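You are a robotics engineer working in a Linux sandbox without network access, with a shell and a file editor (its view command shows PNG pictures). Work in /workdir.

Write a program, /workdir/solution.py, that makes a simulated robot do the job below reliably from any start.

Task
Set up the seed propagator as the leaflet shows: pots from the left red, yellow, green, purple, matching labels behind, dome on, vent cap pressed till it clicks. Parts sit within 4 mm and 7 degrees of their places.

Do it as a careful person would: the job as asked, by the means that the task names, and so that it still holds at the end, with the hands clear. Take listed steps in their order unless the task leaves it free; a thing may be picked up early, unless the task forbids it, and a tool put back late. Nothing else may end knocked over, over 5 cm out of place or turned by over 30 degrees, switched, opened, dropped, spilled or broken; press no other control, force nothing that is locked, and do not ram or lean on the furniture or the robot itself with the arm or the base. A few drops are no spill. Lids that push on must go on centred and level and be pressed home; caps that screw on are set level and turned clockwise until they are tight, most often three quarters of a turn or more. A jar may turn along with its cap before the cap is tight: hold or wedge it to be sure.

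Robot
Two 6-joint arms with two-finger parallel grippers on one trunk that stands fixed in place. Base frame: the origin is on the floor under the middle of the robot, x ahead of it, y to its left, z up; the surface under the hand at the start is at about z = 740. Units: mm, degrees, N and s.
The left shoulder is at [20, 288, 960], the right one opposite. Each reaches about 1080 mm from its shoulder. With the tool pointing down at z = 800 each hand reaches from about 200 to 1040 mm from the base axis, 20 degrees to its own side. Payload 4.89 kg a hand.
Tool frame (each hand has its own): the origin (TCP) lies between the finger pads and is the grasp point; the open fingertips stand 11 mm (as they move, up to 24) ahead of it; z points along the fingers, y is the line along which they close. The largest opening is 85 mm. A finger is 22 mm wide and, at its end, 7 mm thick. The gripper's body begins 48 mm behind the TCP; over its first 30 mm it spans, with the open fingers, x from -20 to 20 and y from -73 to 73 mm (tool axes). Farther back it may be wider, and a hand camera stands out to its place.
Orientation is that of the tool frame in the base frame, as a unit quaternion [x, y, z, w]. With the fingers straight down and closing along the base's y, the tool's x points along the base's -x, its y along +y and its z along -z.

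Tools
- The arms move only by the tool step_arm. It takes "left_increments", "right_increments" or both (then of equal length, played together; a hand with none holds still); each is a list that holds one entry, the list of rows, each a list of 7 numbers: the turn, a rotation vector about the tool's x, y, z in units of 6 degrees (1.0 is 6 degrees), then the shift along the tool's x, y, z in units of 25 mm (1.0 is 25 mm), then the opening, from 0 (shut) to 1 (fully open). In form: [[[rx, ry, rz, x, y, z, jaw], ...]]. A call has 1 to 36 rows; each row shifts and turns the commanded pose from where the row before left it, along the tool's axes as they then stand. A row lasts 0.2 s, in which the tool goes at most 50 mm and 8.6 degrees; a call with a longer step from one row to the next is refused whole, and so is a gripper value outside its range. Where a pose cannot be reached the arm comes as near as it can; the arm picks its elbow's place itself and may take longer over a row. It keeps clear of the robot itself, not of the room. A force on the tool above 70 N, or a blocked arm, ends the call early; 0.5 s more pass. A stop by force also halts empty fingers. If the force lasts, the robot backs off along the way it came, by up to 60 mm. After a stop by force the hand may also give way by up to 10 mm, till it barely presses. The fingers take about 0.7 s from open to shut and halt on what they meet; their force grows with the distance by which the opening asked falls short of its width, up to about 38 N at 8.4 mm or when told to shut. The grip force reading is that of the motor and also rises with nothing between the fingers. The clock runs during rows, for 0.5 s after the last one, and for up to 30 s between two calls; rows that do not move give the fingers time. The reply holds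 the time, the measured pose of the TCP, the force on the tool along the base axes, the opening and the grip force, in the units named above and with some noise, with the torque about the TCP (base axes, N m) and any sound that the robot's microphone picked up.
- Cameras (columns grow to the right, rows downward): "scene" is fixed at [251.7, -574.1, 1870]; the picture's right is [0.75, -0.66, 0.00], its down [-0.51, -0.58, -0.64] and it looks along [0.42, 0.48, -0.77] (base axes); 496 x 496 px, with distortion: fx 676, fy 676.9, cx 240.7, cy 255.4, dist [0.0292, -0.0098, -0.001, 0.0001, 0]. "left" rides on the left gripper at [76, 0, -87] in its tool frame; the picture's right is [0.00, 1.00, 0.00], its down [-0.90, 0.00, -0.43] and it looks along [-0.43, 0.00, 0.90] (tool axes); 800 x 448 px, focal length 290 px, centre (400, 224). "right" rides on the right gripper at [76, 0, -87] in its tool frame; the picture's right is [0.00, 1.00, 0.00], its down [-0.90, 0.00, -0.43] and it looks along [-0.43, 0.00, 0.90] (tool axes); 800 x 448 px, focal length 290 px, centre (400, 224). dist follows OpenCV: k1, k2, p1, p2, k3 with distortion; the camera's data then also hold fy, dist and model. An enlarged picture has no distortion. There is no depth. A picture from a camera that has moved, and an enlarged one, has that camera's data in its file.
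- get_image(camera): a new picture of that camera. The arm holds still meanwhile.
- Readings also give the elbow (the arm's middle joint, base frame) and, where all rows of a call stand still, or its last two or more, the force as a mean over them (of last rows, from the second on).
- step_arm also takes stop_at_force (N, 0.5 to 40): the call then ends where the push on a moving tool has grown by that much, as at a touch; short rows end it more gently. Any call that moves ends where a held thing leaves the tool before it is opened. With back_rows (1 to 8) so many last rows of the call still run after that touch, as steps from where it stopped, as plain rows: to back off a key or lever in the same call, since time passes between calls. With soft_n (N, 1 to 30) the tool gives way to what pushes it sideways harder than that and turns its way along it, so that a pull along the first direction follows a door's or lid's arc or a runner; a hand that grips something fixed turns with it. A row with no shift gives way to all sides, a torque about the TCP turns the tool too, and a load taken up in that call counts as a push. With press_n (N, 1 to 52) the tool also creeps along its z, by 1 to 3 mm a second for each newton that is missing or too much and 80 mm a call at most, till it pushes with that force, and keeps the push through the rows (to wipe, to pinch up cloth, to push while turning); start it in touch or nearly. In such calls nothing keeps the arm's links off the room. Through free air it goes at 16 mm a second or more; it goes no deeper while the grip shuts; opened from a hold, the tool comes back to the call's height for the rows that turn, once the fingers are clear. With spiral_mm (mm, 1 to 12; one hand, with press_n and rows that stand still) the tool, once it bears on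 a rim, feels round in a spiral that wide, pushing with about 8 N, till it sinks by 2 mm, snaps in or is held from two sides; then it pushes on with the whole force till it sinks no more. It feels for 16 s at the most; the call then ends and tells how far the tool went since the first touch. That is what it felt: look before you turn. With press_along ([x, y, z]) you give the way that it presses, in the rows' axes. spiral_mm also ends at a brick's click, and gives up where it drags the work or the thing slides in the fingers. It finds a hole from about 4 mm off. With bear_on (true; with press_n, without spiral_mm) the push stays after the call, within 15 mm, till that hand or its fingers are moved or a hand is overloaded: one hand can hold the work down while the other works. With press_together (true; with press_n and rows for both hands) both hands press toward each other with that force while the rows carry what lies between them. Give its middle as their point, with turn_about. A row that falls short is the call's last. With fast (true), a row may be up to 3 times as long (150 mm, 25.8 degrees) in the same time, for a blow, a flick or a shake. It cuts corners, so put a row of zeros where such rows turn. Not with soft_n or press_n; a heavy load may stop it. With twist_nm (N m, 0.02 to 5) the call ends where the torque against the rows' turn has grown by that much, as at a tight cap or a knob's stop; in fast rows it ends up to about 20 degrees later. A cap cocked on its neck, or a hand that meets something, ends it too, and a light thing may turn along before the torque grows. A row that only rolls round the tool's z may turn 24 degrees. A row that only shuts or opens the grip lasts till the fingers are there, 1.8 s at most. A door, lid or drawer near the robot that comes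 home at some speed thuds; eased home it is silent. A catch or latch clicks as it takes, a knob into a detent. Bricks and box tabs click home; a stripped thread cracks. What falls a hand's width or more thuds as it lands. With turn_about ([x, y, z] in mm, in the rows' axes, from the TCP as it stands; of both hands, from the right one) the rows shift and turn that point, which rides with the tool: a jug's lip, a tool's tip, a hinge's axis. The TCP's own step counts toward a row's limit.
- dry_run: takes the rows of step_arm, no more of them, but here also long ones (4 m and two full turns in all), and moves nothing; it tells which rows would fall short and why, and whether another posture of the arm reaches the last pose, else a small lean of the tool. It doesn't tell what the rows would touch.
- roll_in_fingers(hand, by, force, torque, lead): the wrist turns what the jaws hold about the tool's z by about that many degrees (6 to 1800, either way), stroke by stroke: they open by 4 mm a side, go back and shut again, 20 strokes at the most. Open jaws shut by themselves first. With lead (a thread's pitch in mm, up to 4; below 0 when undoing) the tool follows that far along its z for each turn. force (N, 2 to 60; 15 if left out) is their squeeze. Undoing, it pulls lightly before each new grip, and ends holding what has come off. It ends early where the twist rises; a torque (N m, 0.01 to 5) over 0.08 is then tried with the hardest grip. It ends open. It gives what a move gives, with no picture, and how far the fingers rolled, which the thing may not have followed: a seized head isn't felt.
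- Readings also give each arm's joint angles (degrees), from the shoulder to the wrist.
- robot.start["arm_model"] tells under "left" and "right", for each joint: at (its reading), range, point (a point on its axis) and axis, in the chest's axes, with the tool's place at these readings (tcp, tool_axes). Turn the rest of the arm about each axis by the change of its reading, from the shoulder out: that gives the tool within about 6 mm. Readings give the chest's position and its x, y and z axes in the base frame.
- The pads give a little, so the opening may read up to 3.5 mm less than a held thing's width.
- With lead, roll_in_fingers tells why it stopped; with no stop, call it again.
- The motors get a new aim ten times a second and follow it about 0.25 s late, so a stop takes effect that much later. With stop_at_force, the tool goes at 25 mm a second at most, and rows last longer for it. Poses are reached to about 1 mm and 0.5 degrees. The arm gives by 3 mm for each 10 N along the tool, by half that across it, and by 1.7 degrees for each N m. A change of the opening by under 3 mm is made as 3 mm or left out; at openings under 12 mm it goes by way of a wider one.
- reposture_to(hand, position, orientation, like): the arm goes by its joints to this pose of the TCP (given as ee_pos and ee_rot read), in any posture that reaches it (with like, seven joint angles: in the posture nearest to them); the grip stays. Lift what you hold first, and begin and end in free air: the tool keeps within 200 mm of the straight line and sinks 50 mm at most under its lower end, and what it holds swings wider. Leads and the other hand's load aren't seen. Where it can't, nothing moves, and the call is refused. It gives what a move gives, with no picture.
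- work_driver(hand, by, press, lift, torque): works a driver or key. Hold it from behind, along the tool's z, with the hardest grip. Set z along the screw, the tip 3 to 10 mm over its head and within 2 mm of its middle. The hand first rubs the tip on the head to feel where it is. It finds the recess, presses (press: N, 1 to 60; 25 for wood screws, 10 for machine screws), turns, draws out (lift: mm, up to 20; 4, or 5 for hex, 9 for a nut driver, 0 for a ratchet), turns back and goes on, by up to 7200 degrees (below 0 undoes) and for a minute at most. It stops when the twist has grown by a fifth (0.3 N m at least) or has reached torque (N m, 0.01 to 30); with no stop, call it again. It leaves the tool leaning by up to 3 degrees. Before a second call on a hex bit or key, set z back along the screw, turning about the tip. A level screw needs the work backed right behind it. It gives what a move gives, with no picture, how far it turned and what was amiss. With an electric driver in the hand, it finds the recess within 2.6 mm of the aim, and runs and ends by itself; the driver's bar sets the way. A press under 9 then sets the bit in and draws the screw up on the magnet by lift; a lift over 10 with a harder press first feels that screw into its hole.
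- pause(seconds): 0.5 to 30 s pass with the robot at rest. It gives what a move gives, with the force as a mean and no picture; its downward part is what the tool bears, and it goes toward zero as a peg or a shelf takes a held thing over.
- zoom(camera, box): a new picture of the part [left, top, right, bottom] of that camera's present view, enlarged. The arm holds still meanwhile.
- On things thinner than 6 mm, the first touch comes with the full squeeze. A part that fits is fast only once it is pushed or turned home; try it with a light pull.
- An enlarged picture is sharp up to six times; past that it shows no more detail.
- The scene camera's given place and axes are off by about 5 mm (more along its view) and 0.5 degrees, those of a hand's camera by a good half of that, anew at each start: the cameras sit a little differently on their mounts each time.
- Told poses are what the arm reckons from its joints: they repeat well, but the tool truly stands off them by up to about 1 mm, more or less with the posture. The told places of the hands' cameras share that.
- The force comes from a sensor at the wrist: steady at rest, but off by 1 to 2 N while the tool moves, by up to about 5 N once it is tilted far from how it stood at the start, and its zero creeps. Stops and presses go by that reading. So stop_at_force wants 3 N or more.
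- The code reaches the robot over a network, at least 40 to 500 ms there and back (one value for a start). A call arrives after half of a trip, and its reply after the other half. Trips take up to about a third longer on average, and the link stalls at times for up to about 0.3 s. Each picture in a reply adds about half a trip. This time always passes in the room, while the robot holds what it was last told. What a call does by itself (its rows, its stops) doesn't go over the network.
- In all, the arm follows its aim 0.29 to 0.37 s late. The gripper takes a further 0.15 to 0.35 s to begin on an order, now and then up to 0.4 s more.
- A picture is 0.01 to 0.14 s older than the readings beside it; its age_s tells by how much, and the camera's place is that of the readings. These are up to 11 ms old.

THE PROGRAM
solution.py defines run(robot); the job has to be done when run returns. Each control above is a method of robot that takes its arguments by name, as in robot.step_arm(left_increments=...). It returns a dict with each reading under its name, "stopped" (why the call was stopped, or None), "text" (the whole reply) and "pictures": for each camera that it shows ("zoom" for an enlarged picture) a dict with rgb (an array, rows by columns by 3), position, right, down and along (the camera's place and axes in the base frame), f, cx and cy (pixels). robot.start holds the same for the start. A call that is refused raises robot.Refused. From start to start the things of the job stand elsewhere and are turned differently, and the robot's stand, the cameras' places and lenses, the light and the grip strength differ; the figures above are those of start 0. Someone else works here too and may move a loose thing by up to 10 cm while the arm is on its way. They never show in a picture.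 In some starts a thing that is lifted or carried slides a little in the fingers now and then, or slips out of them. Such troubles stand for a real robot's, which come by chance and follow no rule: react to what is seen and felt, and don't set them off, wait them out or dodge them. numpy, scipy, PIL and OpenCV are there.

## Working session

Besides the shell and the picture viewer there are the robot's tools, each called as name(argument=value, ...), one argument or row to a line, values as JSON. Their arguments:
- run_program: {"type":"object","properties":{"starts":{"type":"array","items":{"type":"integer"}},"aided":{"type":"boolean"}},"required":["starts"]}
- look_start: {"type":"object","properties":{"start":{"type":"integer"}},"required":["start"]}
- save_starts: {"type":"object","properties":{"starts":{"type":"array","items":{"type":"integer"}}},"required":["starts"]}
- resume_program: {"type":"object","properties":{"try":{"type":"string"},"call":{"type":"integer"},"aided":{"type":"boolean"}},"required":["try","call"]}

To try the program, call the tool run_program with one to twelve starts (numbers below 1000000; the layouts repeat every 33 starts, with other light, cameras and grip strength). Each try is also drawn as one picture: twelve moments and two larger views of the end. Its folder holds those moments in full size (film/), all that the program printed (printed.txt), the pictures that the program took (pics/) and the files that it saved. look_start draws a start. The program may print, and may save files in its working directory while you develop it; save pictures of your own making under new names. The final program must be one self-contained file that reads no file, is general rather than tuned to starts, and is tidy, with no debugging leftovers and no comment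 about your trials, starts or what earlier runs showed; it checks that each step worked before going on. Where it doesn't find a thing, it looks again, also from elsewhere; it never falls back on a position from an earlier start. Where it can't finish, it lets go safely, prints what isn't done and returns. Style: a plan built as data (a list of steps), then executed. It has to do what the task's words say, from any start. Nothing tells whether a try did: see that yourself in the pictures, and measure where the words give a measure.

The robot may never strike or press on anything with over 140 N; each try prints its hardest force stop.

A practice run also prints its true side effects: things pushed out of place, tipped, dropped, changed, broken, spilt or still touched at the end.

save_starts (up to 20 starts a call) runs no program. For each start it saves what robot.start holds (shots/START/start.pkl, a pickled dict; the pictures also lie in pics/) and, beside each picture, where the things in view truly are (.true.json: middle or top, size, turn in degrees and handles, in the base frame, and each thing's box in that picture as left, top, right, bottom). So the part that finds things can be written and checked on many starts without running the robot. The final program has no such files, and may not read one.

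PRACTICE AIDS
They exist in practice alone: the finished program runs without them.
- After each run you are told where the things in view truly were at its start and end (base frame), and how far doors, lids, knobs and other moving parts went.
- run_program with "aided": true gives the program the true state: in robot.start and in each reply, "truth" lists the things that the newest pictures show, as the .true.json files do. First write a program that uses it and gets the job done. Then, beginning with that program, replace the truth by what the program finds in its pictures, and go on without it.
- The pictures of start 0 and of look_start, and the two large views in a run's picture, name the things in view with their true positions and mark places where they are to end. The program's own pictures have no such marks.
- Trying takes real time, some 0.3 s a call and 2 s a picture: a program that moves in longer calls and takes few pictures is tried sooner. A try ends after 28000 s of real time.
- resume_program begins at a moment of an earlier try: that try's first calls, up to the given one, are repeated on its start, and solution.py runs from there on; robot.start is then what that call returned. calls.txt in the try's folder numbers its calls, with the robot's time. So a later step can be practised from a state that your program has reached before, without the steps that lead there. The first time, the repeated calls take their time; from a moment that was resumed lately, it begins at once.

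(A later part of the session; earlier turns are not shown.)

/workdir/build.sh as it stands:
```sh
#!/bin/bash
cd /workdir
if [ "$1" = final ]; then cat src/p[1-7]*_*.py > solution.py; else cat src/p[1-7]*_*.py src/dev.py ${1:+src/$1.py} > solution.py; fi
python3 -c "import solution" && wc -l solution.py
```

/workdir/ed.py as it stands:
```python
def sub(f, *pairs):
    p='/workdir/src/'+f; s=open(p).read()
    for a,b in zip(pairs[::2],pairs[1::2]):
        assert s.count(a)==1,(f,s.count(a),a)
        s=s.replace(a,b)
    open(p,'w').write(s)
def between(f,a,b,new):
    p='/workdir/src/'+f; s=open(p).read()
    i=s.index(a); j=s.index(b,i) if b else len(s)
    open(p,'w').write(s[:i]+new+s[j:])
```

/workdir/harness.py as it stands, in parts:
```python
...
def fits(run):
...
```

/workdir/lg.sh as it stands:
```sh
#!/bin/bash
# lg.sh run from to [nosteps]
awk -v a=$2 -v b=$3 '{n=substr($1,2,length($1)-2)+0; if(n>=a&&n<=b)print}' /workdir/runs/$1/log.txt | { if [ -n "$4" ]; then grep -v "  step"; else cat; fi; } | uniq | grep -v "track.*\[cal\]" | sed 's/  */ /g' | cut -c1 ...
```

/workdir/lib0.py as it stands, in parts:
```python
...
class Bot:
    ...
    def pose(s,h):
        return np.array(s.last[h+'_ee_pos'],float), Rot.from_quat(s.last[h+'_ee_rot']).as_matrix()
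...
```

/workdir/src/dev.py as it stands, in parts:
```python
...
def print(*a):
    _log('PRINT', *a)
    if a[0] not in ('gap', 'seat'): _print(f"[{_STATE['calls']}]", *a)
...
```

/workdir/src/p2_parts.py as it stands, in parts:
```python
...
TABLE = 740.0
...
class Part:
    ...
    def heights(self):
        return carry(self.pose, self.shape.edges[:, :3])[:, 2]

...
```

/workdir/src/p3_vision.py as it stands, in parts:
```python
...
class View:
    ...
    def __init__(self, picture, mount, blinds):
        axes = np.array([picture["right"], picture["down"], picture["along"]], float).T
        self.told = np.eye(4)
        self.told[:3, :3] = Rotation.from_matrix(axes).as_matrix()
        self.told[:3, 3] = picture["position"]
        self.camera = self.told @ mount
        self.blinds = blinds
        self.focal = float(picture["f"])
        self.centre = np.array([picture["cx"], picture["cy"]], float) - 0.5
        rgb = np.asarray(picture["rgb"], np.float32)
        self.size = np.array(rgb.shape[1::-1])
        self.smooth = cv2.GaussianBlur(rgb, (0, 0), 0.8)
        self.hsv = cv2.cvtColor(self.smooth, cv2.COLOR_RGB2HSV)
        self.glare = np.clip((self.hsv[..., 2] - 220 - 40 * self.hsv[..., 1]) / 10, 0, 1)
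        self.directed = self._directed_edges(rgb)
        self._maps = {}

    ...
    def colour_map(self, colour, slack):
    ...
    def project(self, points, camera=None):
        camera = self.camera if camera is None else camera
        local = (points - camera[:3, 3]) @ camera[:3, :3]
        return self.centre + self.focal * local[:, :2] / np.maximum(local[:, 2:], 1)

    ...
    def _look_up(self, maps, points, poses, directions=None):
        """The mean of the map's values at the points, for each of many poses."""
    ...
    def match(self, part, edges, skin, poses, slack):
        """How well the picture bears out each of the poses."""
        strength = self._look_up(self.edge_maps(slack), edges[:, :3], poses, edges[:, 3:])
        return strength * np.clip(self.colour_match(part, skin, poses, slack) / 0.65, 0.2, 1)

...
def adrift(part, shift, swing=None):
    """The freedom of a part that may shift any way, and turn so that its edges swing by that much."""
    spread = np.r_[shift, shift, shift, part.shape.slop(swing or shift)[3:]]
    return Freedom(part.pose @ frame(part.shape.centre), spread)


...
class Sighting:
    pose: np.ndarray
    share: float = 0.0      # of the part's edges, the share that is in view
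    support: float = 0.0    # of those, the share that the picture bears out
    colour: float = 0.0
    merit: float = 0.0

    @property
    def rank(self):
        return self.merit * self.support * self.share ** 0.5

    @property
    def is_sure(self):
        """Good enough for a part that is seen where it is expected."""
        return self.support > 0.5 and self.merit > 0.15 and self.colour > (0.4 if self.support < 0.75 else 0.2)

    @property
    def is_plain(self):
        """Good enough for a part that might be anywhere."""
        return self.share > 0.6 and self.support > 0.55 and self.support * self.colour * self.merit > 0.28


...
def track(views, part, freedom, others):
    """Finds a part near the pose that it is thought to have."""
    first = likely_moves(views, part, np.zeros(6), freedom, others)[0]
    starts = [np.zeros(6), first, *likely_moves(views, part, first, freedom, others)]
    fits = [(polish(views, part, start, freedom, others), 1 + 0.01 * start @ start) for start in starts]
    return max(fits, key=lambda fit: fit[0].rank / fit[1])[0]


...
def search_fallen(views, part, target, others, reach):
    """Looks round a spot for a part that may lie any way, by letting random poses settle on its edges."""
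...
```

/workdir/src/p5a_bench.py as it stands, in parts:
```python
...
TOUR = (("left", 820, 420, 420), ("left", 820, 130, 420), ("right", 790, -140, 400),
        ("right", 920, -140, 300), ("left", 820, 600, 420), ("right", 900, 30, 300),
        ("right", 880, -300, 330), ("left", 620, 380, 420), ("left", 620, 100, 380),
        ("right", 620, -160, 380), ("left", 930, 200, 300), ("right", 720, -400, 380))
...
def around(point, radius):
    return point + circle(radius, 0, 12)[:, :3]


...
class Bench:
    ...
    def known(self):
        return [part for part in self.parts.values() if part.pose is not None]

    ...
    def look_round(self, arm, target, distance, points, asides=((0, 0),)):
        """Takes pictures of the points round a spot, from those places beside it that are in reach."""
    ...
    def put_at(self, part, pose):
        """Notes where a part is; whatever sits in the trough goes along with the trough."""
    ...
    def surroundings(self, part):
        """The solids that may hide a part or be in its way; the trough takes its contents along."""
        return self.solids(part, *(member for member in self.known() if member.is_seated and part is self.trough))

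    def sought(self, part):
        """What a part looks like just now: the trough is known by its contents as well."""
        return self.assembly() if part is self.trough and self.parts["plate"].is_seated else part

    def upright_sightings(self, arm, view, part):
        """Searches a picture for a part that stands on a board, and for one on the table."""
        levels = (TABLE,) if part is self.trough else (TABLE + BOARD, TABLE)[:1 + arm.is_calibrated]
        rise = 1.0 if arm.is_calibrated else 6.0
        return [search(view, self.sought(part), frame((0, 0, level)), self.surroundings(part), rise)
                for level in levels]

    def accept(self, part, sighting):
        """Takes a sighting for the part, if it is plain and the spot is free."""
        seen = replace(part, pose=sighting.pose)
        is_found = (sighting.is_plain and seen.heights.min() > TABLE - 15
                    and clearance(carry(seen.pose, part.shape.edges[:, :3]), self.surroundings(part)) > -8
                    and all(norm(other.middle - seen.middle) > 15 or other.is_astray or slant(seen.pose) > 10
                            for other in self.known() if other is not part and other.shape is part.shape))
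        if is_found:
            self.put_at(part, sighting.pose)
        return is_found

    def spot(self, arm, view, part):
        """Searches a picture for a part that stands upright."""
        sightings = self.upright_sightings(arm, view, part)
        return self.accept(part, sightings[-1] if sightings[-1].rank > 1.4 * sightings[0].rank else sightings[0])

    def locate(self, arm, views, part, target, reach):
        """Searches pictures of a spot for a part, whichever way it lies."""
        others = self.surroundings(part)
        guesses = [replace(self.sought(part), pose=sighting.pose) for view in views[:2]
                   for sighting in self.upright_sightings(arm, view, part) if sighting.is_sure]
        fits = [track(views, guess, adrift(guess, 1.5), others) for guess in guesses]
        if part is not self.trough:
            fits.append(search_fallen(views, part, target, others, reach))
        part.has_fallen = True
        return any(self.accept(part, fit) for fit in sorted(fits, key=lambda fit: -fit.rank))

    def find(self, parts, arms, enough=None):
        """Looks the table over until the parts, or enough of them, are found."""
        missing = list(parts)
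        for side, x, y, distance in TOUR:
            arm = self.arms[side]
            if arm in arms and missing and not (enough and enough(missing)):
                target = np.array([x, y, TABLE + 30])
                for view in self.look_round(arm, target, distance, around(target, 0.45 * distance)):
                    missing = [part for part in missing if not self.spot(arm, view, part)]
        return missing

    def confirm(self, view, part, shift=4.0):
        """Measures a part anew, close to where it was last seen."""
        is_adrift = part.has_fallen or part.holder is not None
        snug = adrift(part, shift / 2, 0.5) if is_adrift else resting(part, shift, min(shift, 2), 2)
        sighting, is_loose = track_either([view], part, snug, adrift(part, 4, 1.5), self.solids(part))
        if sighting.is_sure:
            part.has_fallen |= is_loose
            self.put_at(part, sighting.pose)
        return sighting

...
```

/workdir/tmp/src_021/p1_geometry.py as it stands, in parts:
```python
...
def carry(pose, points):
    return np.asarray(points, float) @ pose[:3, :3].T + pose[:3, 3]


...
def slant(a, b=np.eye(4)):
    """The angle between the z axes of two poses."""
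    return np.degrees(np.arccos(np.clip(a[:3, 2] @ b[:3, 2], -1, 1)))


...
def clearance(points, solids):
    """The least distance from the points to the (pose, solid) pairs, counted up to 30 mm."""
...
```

```bash
cd /workdir && ./lg.sh 024_start121 80 93; cat > t_g.py <<'EOF'
from harness import *
ims=[]
for f,views,part,others in fits('024_start125'):
    if f['name']=='green label' and f['kind']=='search' and f['call'] in (43,46,48,56,78) and abs(f['got'][2,3]-752)<3:
        v=views()[0]; u=v.project(carry(f['got'],part.shape.skin)); c=u.mean(0).astype(int)
        print(f['call'],[tuple(v.hsv[int(y),int(x)].round(2)) for x,y in u][:4], 'halo',v._look_up(v.colour_map('green',0),part.shape.halo,f['got'][None]))
        h=[tuple(v.hsv[int(y),int(x)].round(2)) for x,y in v.project(carry(f['got'],part.shape.halo))]; print('   ',h[:6])
        im=cv2.getRectSubPix(np.ascontiguousarray(v.rgb[:,:,::-1]),(160,160),tuple(c.astype(float))); m=cv2.getRectSubPix((v.colour_map('green',0)*255).astype(np.uint8),(160,160),tuple(c.astype(float)))
        ims.append(np.vstack([im,cv2.cvtColor(m,cv2.COLOR_GRAY2BGR)]))
cv2.imwrite('tmp/m.png',cv2.resize(np.hstack(ims),None,fx=2,fy=2))
EOF
python3 t_g.py | sed 's/np.float32//g'
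```

```text
[80] track plate OK h0.76 s0.94 c1.00 m0.77 [816.9 327.2 752.2] 0.1 t0.1 
[81] step left 1 [817.4, 325.5, 785.9] F [0.7, 0.4, 0.2] w 9.9 t 206.4 
[82] step left 6 [817.0, 325.5, 803.5] F [0.4, 0.1, -1.4] w 9.9 t 208.3 
[83] step left 6 [817.0, 325.9, 843.8] F [0.7, 0.5, -1.3] w 9.9 t 210.7 
[84] step left 16 [881.6, 87.6, 847.8] F [-0.4, 0.1, -0.7] w 9.9 t 214.6 
[85] track plate no h0.78 s0.33 c1.00 m0.19 [882.8 87.3 813.7] -94.2 t0.6 
[85] track plate no h0.77 s0.38 c1.00 m0.39 [884.9 86.3 802.7] -94.8 t2.5 
[85] track plate OK h0.77 s0.92 c1.00 m0.78 [890.4 87.3 794.7] -94.1 t0.5 
[85] track plate OK h0.77 s0.92 c1.00 m0.78 [890.4 87.4 794.7] -94.1 t0.5 
[85] track plate OK h0.77 s0.93 c1.00 m0.78 [890.4 87.4 794.7] -94.1 t0.5 
[85] track plate OK h0.77 s0.92 c1.00 m0.78 [890.4 87.4 794.7] -94.1 t0.5 
[85] track plate OK h0.77 s0.93 c1.00 m0.78 [890.4 87.4 794.7] -94.1 t0.5 
[86] track propagator OK h0.44 s0.91 c1.00 m0.74 [883. 87. 740.2] -94.0 t0.0 
[87] step left 3 [873.5, 87.2, 851.7] F [-0.4, -0.4, -0.8] w 9.9 t 217.9 
[88] track plate OK h0.77 s0.94 c1.00 m0.78 [883.2 87.3 798.7] -94.1 t0.2 
[88] track plate OK h0.77 s0.95 c1.00 m0.78 [883.2 87.3 798.7] -94.1 t0.2 
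[89] track propagator OK h0.36 s0.92 c1.00 m0.70 [882.9 87.1 740.3] -94.0 t0.0 
[90] step left 13 {'stop_at_force': 6.0} [873.6, 87.4, 831.5] F [-0.5, -0.2, 0.7] w 9.9 t 222.3 stopped in row 13 (left hand): TOUCH 
[90] PRINT gap plate 0.0
[91] step left 1 [873.7, 87.5, 831.6] F [-0.4, 0.2, 0.5] w 16.5 t 224.1 
[92] step left 7 [874.0, 87.8, 862.6] F [-0.2, -0.3, 0.3] w 16.5 t 226.2 
[93] track propagator OK h0.87 s0.97 c1.00 m0.72 [883.1 87.2 740.1] -94.0 t0.0 
[93] track plate OK h0.88 s0.98 c1.00 m0.84 [883.3 87.5 778.2] -93.7 t0.0 
[93] track plate OK h0.88 s0.98 c1.00 m0.84 [883.3 87.5 778.2] -93.7 t0.1 
[93] PRINT seat plate [-0.3 0.3 37.7] 0.0
[93] route red pot 15 [-5. 3. 60.] left w 52 slant 25 rel 25 yaw -30 turn 160 3s
43 [((53.11), (0.56), (70.02)), ((101.08), (0.78), (60.67)), ((63.06), (0.69), (44.2)), ((98.97), (0.78), (59.04))] halo [0.15]
    [((71.48), (0.44), (32.07)), ((71.87), (0.47), (15.86)), ((31.3), (0.79), (34.41)), ((30.83), (0.77), (39.84)), ((63.97), (0.45), (19.26)), ((42.75), (0.62), (43.55))]
46 [((57.16), (0.75), (30.79)), ((88.55), (0.57), (54.87)), ((50.89), (0.58), (42.3)), ((78.95), (0.62), (55.9))] halo [0.]
    [((29.51), (0.67), (82.99)), ((29.1), (0.66), (69.92)), ((28.04), (0.67), (74.43)), ((29.23), (0.66), (82.23)), ((30.91), (0.65), (87.21)), ((27.02), (0.84), (25.5))]
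48 [((52.56), (0.75), (38.69)), ((92.84), (0.65), (60.12)), ((36.63), (0.57), (63.92)), ((91.29), (0.66), (60.35))] halo [0.]
    [((29.09), (0.66), (81.12)), ((55.68), (0.5), (13.9)), ((29.29), (0.7), (63.39)), ((29.06), (0.68), (69.91)), ((31.75), (0.67), (73.56)), ((32.92), (0.79), (37.7))]
56 [((62.92), (0.7), (27.15)), ((89.32), (0.74), (53.32)), ((36.02), (0.69), (44.89)), ((92.22), (0.76), (54.77))] halo [0.]
    [((28.01), (0.69), (74.42)), ((28.17), (0.67), (60.55)), ((28.54), (0.69), (88.37)), ((28.71), (0.67), (107.27)), ((32.79), (0.75), (50.79)), ((30.52), (0.65), (94.65))]
78 [((71.77), (0.76), (29.4)), ((89.61), (0.71), (44.37)), ((54.4), (0.71), (28.23)), ((72.63), (0.63), (57.25))] halo [0.]
    [((30.81), (0.68), (78.24)), ((29.41), (0.65), (66.08)), ((29.21), (0.69), (70.68)), ((29.13), (0.71), (73.82)), ((31.17), (0.66), (79.94)), ((29.05), (0.8), (26.92))]
```

View /workdir/tmp/m.png

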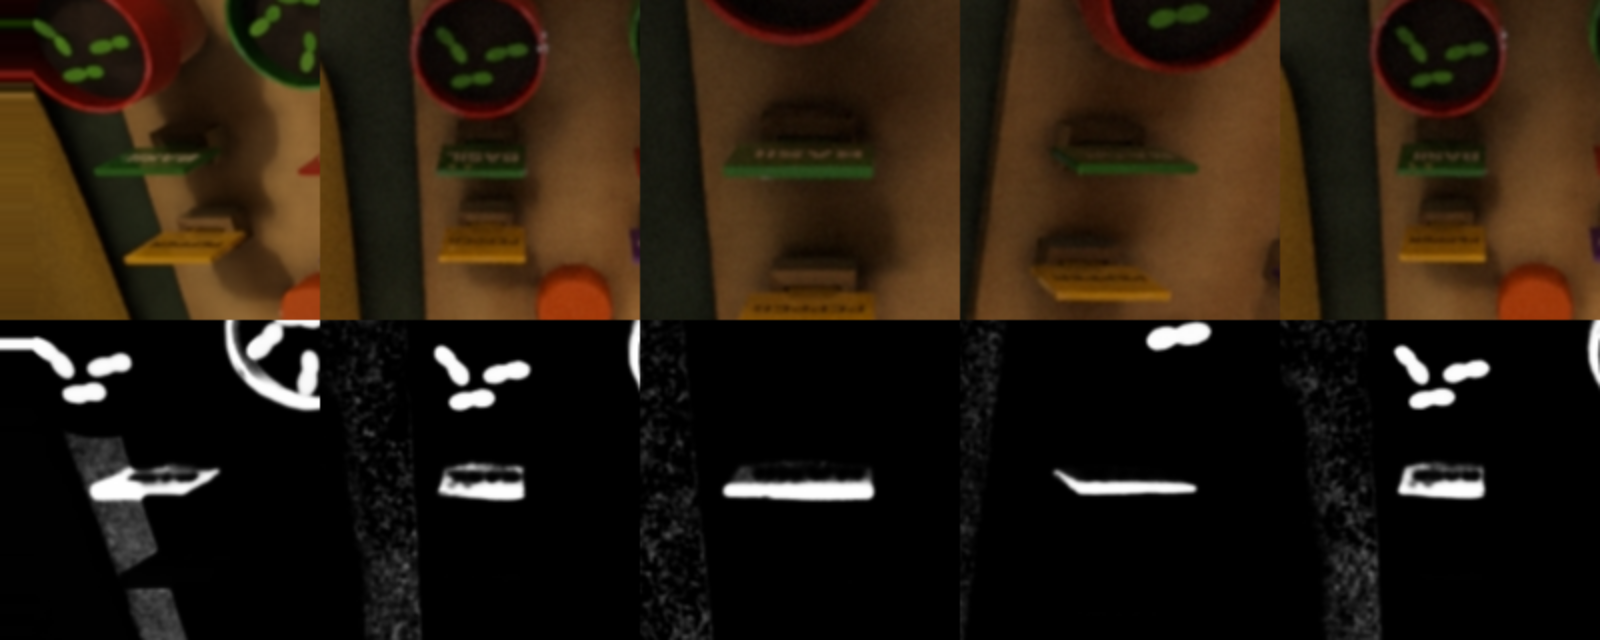

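```bash
cd /workdir && cat > t_plain.py <<'EOF'
import re,glob,collections,numpy as np
rows=collections.defaultdict(list); false=[]
for f in sorted(glob.glob('runs/02[2-4]_*/log.txt')):
    per=collections.defaultdict(list)
    for l in open(f):
        if 'route plate' in l: break
        m=re.match(r'\[(\d+)\] search (.*?) (OK|no) h(\S+) s(\S+) c(\S+) m(\S+) \[(.*?)\]',l)
        if m:
            h,s,c,mm=map(float,m.groups()[3:7]); p=np.array(m[8].split(),float)
            per[m[2]].append((int(m[1]),h,s,c,mm,p))
    for n,v in per.items():
        if n in('trough','plate','dome'): continue
        last=[x for x in v if x[0]==v[-1][0]][0]
        good=[x for x in v if np.linalg.norm(x[5][:2]-last[5][:2])<5 and x[5][2]>745 and x[1]>.6]
        rows[n]+= [round(x[2]*x[3]*x[4],2) for x in good]
        false+=[(round(x[2]*x[3]*x[4],2),f[5:17],n,x) for x in v if np.linalg.norm(x[5][:2]-last[5][:2])>25 and x[1]>.5]
for n,v in rows.items(): print(n,len(v),sorted(v)[:14])
for x in sorted(false,key=lambda x:-x[0])[:14]: print(x)
EOF
python3 t_plain.py
```

```text
red pot 37 [0.35, 0.36, 0.38, 0.45, 0.46, 0.49, 0.5, 0.51, 0.52, 0.53, 0.53, 0.53, 0.55, 0.56]
yellow pot 35 [0.51, 0.52, 0.53, 0.58, 0.61, 0.62, 0.62, 0.64, 0.65, 0.65, 0.66, 0.66, 0.67, 0.69]
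green pot 35 [0.38, 0.4, 0.49, 0.49, 0.49, 0.5, 0.51, 0.54, 0.57, 0.58, 0.59, 0.59, 0.59, 0.62]
purple pot 35 [0.44, 0.46, 0.52, 0.52, 0.52, 0.54, 0.55, 0.56, 0.56, 0.57, 0.57, 0.58, 0.61, 0.62]
red label 36 [0.29, 0.33, 0.33, 0.34, 0.37, 0.37, 0.38, 0.38, 0.39, 0.4, 0.42, 0.42, 0.42, 0.43]
yellow label 36 [0.34, 0.37, 0.39, 0.4, 0.4, 0.41, 0.41, 0.42, 0.42, 0.42, 0.42, 0.43, 0.44, 0.44]
green label 53 [0.11, 0.16, 0.16, 0.17, 0.17, 0.17, 0.18, 0.2, 0.21, 0.23, 0.23, 0.23, 0.24, 0.24]
purple label 41 [0.1, 0.14, 0.16, 0.21, 0.22, 0.34, 0.36, 0.36, 0.37, 0.39, 0.39, 0.39, 0.4, 0.4]
cap 45 [0.03, 0.04, 0.07, 0.13, 0.21, 0.21, 0.22, 0.24, 0.27, 0.28, 0.32, 0.38, 0.42, 0.42]
(0.37, '023_start116', 'cap', (41, 0.51, 0.75, 1.0, 0.49, array([926.9, 365.1, 740. ])))
(0.19, '022_start106', 'cap', (38, 0.66, 0.47, 0.83, 0.48, array([ 827.8, -251.2,  740.2])))
(0.19, '023_start104', 'cap', (41, 1.0, 0.48, 0.82, 0.49, array([1078.9,  278. ,  738.7])))
(0.18, '022_start104', 'cap', (57, 1.0, 0.47, 0.82, 0.48, array([1079.4,  278.8,  738.5])))
(0.18, '023_start106', 'cap', (46, 0.72, 0.6, 0.69, 0.43, array([ 822.3, -249.3,  739.8])))
(0.18, '023_start114', 'cap', (41, 1.0, 0.46, 0.83, 0.47, array([1078.6,  328.5,  739.7])))
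(0.18, '024_start119', 'cap', (41, 0.7, 0.5, 0.77, 0.48, array([1068. ,  226.8,  739.8])))
(0.16, '024_start120', 'cap', (41, 0.65, 0.44, 0.74, 0.5, array([1074.8,  224.2,  739.8])))
(0.15, '023_start103', 'cap', (41, 0.56, 0.42, 0.7, 0.5, array([1073.9,  215. ,  740.2])))
(0.15, '024_start119', 'cap', (41, 0.66, 0.47, 0.73, 0.45, array([1058.5,  227. ,  751.6])))
(0.15, '024_start127', 'cap', (41, 0.97, 0.43, 0.81, 0.43, array([1059.9,  234.7,  739.6])))
(0.14, '024_start120', 'cap', (41, 0.62, 0.47, 0.73, 0.42, array([1064.2,  225.1,  751.9])))
(0.13, '023_start106', 'cap', (46, 0.74, 0.43, 0.72, 0.41, array([ 821.5, -246.1,  751.8])))
(0.13, '024_start127', 'cap', (41, 0.86, 0.42, 0.73, 0.41, array([1050.2,  234.9,  751.7])))
```

```bash
cd /workdir && sed -i "s/        if n in('trough','plate','dome'): continue//; s/x\[5\]\[2\]>745 and/(x[5][2]>745 or n=='trough') and/; s/round(x\[2\]\*x\[3\]\*x\[4\],2)/round(x[1]*x[2]*x[3]*x[4],2)/g; s/>25 and x\[1\]>.5/>25 and x[2]>.52/; s/sorted(v)\[:14\]/np.quantile(v,[0,.1,.25,.5]).round(2)/" t_plain.py && python3 t_plain.py
```

```text
plate 34 [0.06 0.08 0.08 0.09]
red pot 37 [0.35 0.42 0.52 0.56]
yellow pot 35 [0.51 0.59 0.65 0.72]
green pot 35 [0.38 0.49 0.57 0.63]
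purple pot 35 [0.44 0.52 0.56 0.66]
trough 36 [0.54 0.64 0.65 0.72]
dome 67 [0.37 0.41 0.44 0.5 ]
red label 36 [0.29 0.34 0.4  0.45]
yellow label 36 [0.32 0.36 0.42 0.45]
green label 53 [0.11 0.17 0.24 0.32]
purple label 41 [0.1  0.22 0.39 0.44]
cap 45 [0.03 0.15 0.32 0.53]
(0.81, '022_start108', 'plate', (3, 1.0, 0.98, 1.0, 0.83, array([818.7, 375.9, 749.8])))
(0.81, '024_start128', 'plate', (3, 1.0, 0.98, 1.0, 0.83, array([813.5, 374.5, 748.5])))
(0.8, '022_start107', 'plate', (3, 1.0, 0.96, 1.0, 0.83, array([805.1, 388. , 749.6])))
(0.8, '022_start111', 'plate', (3, 1.0, 0.97, 1.0, 0.82, array([812. , 375.3, 750.8])))
(0.79, '022_start110', 'plate', (3, 1.0, 0.97, 1.0, 0.81, array([812.9, 371.2, 753.4])))
(0.79, '023_start110', 'plate', (3, 1.0, 0.97, 1.0, 0.81, array([812.9, 371.2, 753.4])))
(0.79, '023_start116', 'plate', (3, 1.0, 0.98, 1.0, 0.81, array([818.8, 372.8, 749.3])))
(0.79, '024_start118', 'plate', (3, 1.0, 0.98, 1.0, 0.81, array([813.2, 374.6, 755.4])))
(0.79, '024_start123', 'plate', (3, 1.0, 0.99, 1.0, 0.8, array([816.8, 367.1, 755.9])))
(0.78, '022_start100', 'plate', (3, 0.99, 0.96, 1.0, 0.82, array([818.4, 326.9, 749.2])))
(0.78, '022_start102', 'plate', (3, 1.0, 0.98, 1.0, 0.8, array([815.5, 375.5, 753.8])))
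(0.78, '023_start102', 'plate', (3, 1.0, 0.97, 1.0, 0.8, array([815.6, 375.6, 753.8])))
(0.78, '024_start117', 'plate', (3, 1.0, 0.98, 1.0, 0.8, array([814.8, 365.7, 754.4])))
(0.78, '024_start121', 'plate', (3, 0.99, 0.98, 1.0, 0.8, array([817.9, 328.3, 750.6])))
```

```bash
cd /workdir && sed -i "s/    for n,v in per.items():/    for n,v in per.items():\n        if n=='plate': continue/" t_plain.py && python3 t_plain.py | tail -14 | cut -c1-150
python3 - <<'EOF'
from ed import *
sub('p3_vision.py','''    @property
    def is_sure(self):''','''    @property
    def weight(self):
        return self.share * self.support * self.colour * self.merit * (self.support > 0.55)

    @property
    def is_sure(self):''')
between('p5a_bench.py','    def accept(self, part, sighting):','    def confirm(self','''    def accept(self, part, sighting):
        """Takes a sighting for the part, if the spot is free."""
        seen = replace(part, pose=sighting.pose)
        is_free = (seen.heights.min() > TABLE - 15
                   and clearance(carry(seen.pose, part.shape.edges[:, :3]), self.surroundings(part)) > -8
                   and all(norm(other.middle - seen.middle) > 15 or other.is_astray or slant(seen.pose) > 10
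                           for other in self.known() if other is not part and other.shape is part.shape))
        if is_free:
            self.put_at(part, sighting.pose)
        return is_free

    def accept_best(self, part, sightings, needed):
        """Takes the place that several pictures agree on most, if they carry enough weight together."""
        def agreement(one):
            return sum(other.weight for other in sightings if norm(other.pose[:3, 3] - one.pose[:3, 3]) < 6)

        ranked = sorted(sightings, key=lambda one: -agreement(one) - one.weight)
        return any(self.accept(part, one) for one in ranked if agreement(one) > needed)

    def spot(self, arm, view, part):
        """The best sighting in a picture of a part that stands upright."""
        sightings = self.upright_sightings(arm, view, part)
        return sightings[-1] if sightings[-1].rank > 1.4 * sightings[0].rank else sightings[0]

    def locate(self, arm, views, part, target, reach):
        """Searches pictures of a spot for a part, whichever way it lies."""
        others = self.surroundings(part)
        guesses = [replace(self.sought(part), pose=sighting.pose) for view in views[:2]
                   for sighting in self.upright_sightings(arm, view, part) if sighting.is_sure]
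        fits = [track(views, guess, adrift(guess, 1.5), others) for guess in guesses]
        if part is not self.trough:
            fits.append(search_fallen(views, part, target, others, reach))
        part.has_fallen = True
        return any(self.accept(part, fit) for fit in sorted(fits, key=lambda fit: -fit.rank) if fit.is_plain)

    def find(self, parts, arms, enough=None):
        """Looks the table over until the parts, or enough of them, are found; gives those that aren't."""
        missing, sightings = list(parts), {part: [] for part in parts}
        for side, x, y, distance in TOUR:
            arm, target = self.arms[side], np.array([x, y, TABLE + 30])
            if not missing or (enough and enough(missing)):
                return missing
            for view in self.look_round(arm, target, distance, around(target, 0.45 * distance)) if arm in arms else ():
                for part in list(missing):
                    sightings[part].append(self.spot(arm, view, part))
                    if self.accept_best(part, sightings[part], 0.36):
                        missing.remove(part)
        return [part for part in missing if not self.accept_best(part, sightings[part], 0.24)]

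''')
EOF
./build.sh
```

```text
(0.19, '023_start116', 'cap', (41, 0.51, 0.75, 1.0, 0.49, array([926.9, 365.1, 740. ])))
(0.17, '024_start121', 'green label', (54, 0.34, 0.88, 1.0, 0.56, array([ 820.9, -146.3,  751.6])))
(0.13, '023_start106', 'cap', (46, 0.72, 0.6, 0.69, 0.43, array([ 822.3, -249.3,  739.8])))
(0.11, '022_start109', 'green label', (35, 0.46, 0.57, 1.0, 0.42, array([ 857.9, -190.6,  752. ])))
(0.11, '022_start109', 'green label', (35, 0.38, 0.63, 1.0, 0.47, array([ 861. , -200.3,  740. ])))
(0.1, '023_start112', 'green label', (43, 0.36, 0.67, 0.85, 0.49, array([ 793.5, -185. ,  740.2])))
(0.08, '022_start106', 'cap', (38, 0.73, 0.56, 0.62, 0.33, array([ 729.3, -158.4,  752. ])))
(0.07, '022_start100', 'yellow label', (33, 0.88, 0.74, 0.51, 0.22, array([954.6, 382.4, 739.1])))
(0.07, '022_start109', 'yellow label', (38, 0.74, 0.64, 0.42, 0.33, array([ 777.2, -162.5,  751.9])))
(0.07, '023_start106', 'green label', (43, 0.38, 0.53, 1.0, 0.34, array([ 842.1, -178.1,  740.3])))
(0.07, '023_start116', 'cap', (41, 0.78, 0.76, 0.41, 0.28, array([920.5, 362. , 751.6])))
(0.05, '022_start100', 'yellow label', (33, 1.0, 0.58, 0.54, 0.16, array([947.2, 381.4, 751.8])))
(0.05, '022_start101', 'red label', (51, 0.35, 0.75, 0.44, 0.4, array([1050. ,  211.9,  741. ])))
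(0.05, '022_start104', 'red label', (57, 1.0, 0.56, 0.47, 0.18, array([1056.3,  272.4,  740.1])))
1969 solution.py
```

```bash
cd /workdir && python3 - <<'EOF'
from ed import *
sub('p3_vision.py','''        return self.share * self.support * self.colour * self.merit * (self.support > 0.55)
''','''        """How much it counts for a part that might be anywhere."""
        return self.share * self.support * self.colour * self.merit * (self.share > 0.6 and self.support > 0.55)
''','''    @property
    def is_plain(self):
        """Good enough for a part that might be anywhere."""
        return self.share > 0.6 and self.support > 0.55 and self.support * self.colour * self.merit > 0.28
''','')
sub('p5a_bench.py','''        return any(self.accept(part, fit) for fit in sorted(fits, key=lambda fit: -fit.rank) if fit.is_plain)
''','''        return any(self.accept(part, fit) for fit in sorted(fits, key=lambda fit: -fit.rank)
                   if fit.weight > 0.28 * fit.share)
''')
EOF
grep -n is_plain src/*; sed -n '/^class Sighting/,/^def exposed/p' src/p3_vision.py; ./build.sh exp
```

```text
class Sighting:
    pose: np.ndarray
    share: float = 0.0      # of the part's edges, the share that is in view
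    support: float = 0.0    # of those, the share that the picture bears out
    colour: float = 0.0
    merit: float = 0.0

    @property
    def rank(self):
        return self.merit * self.support * self.share ** 0.5

    @property
    def weight(self):
        """How much it counts for a part that might be anywhere."""
        return self.share * self.support * self.colour * self.merit * (self.share > 0.6 and self.support > 0.55)

    @property
    def is_sure(self):
        """Good enough for a part that is seen where it is expected."""
        return self.support > 0.5 and self.merit > 0.15 and self.colour > (0.4 if self.support < 0.75 else 0.2)



def exposed(view, part, pose):
1997 solution.py
```

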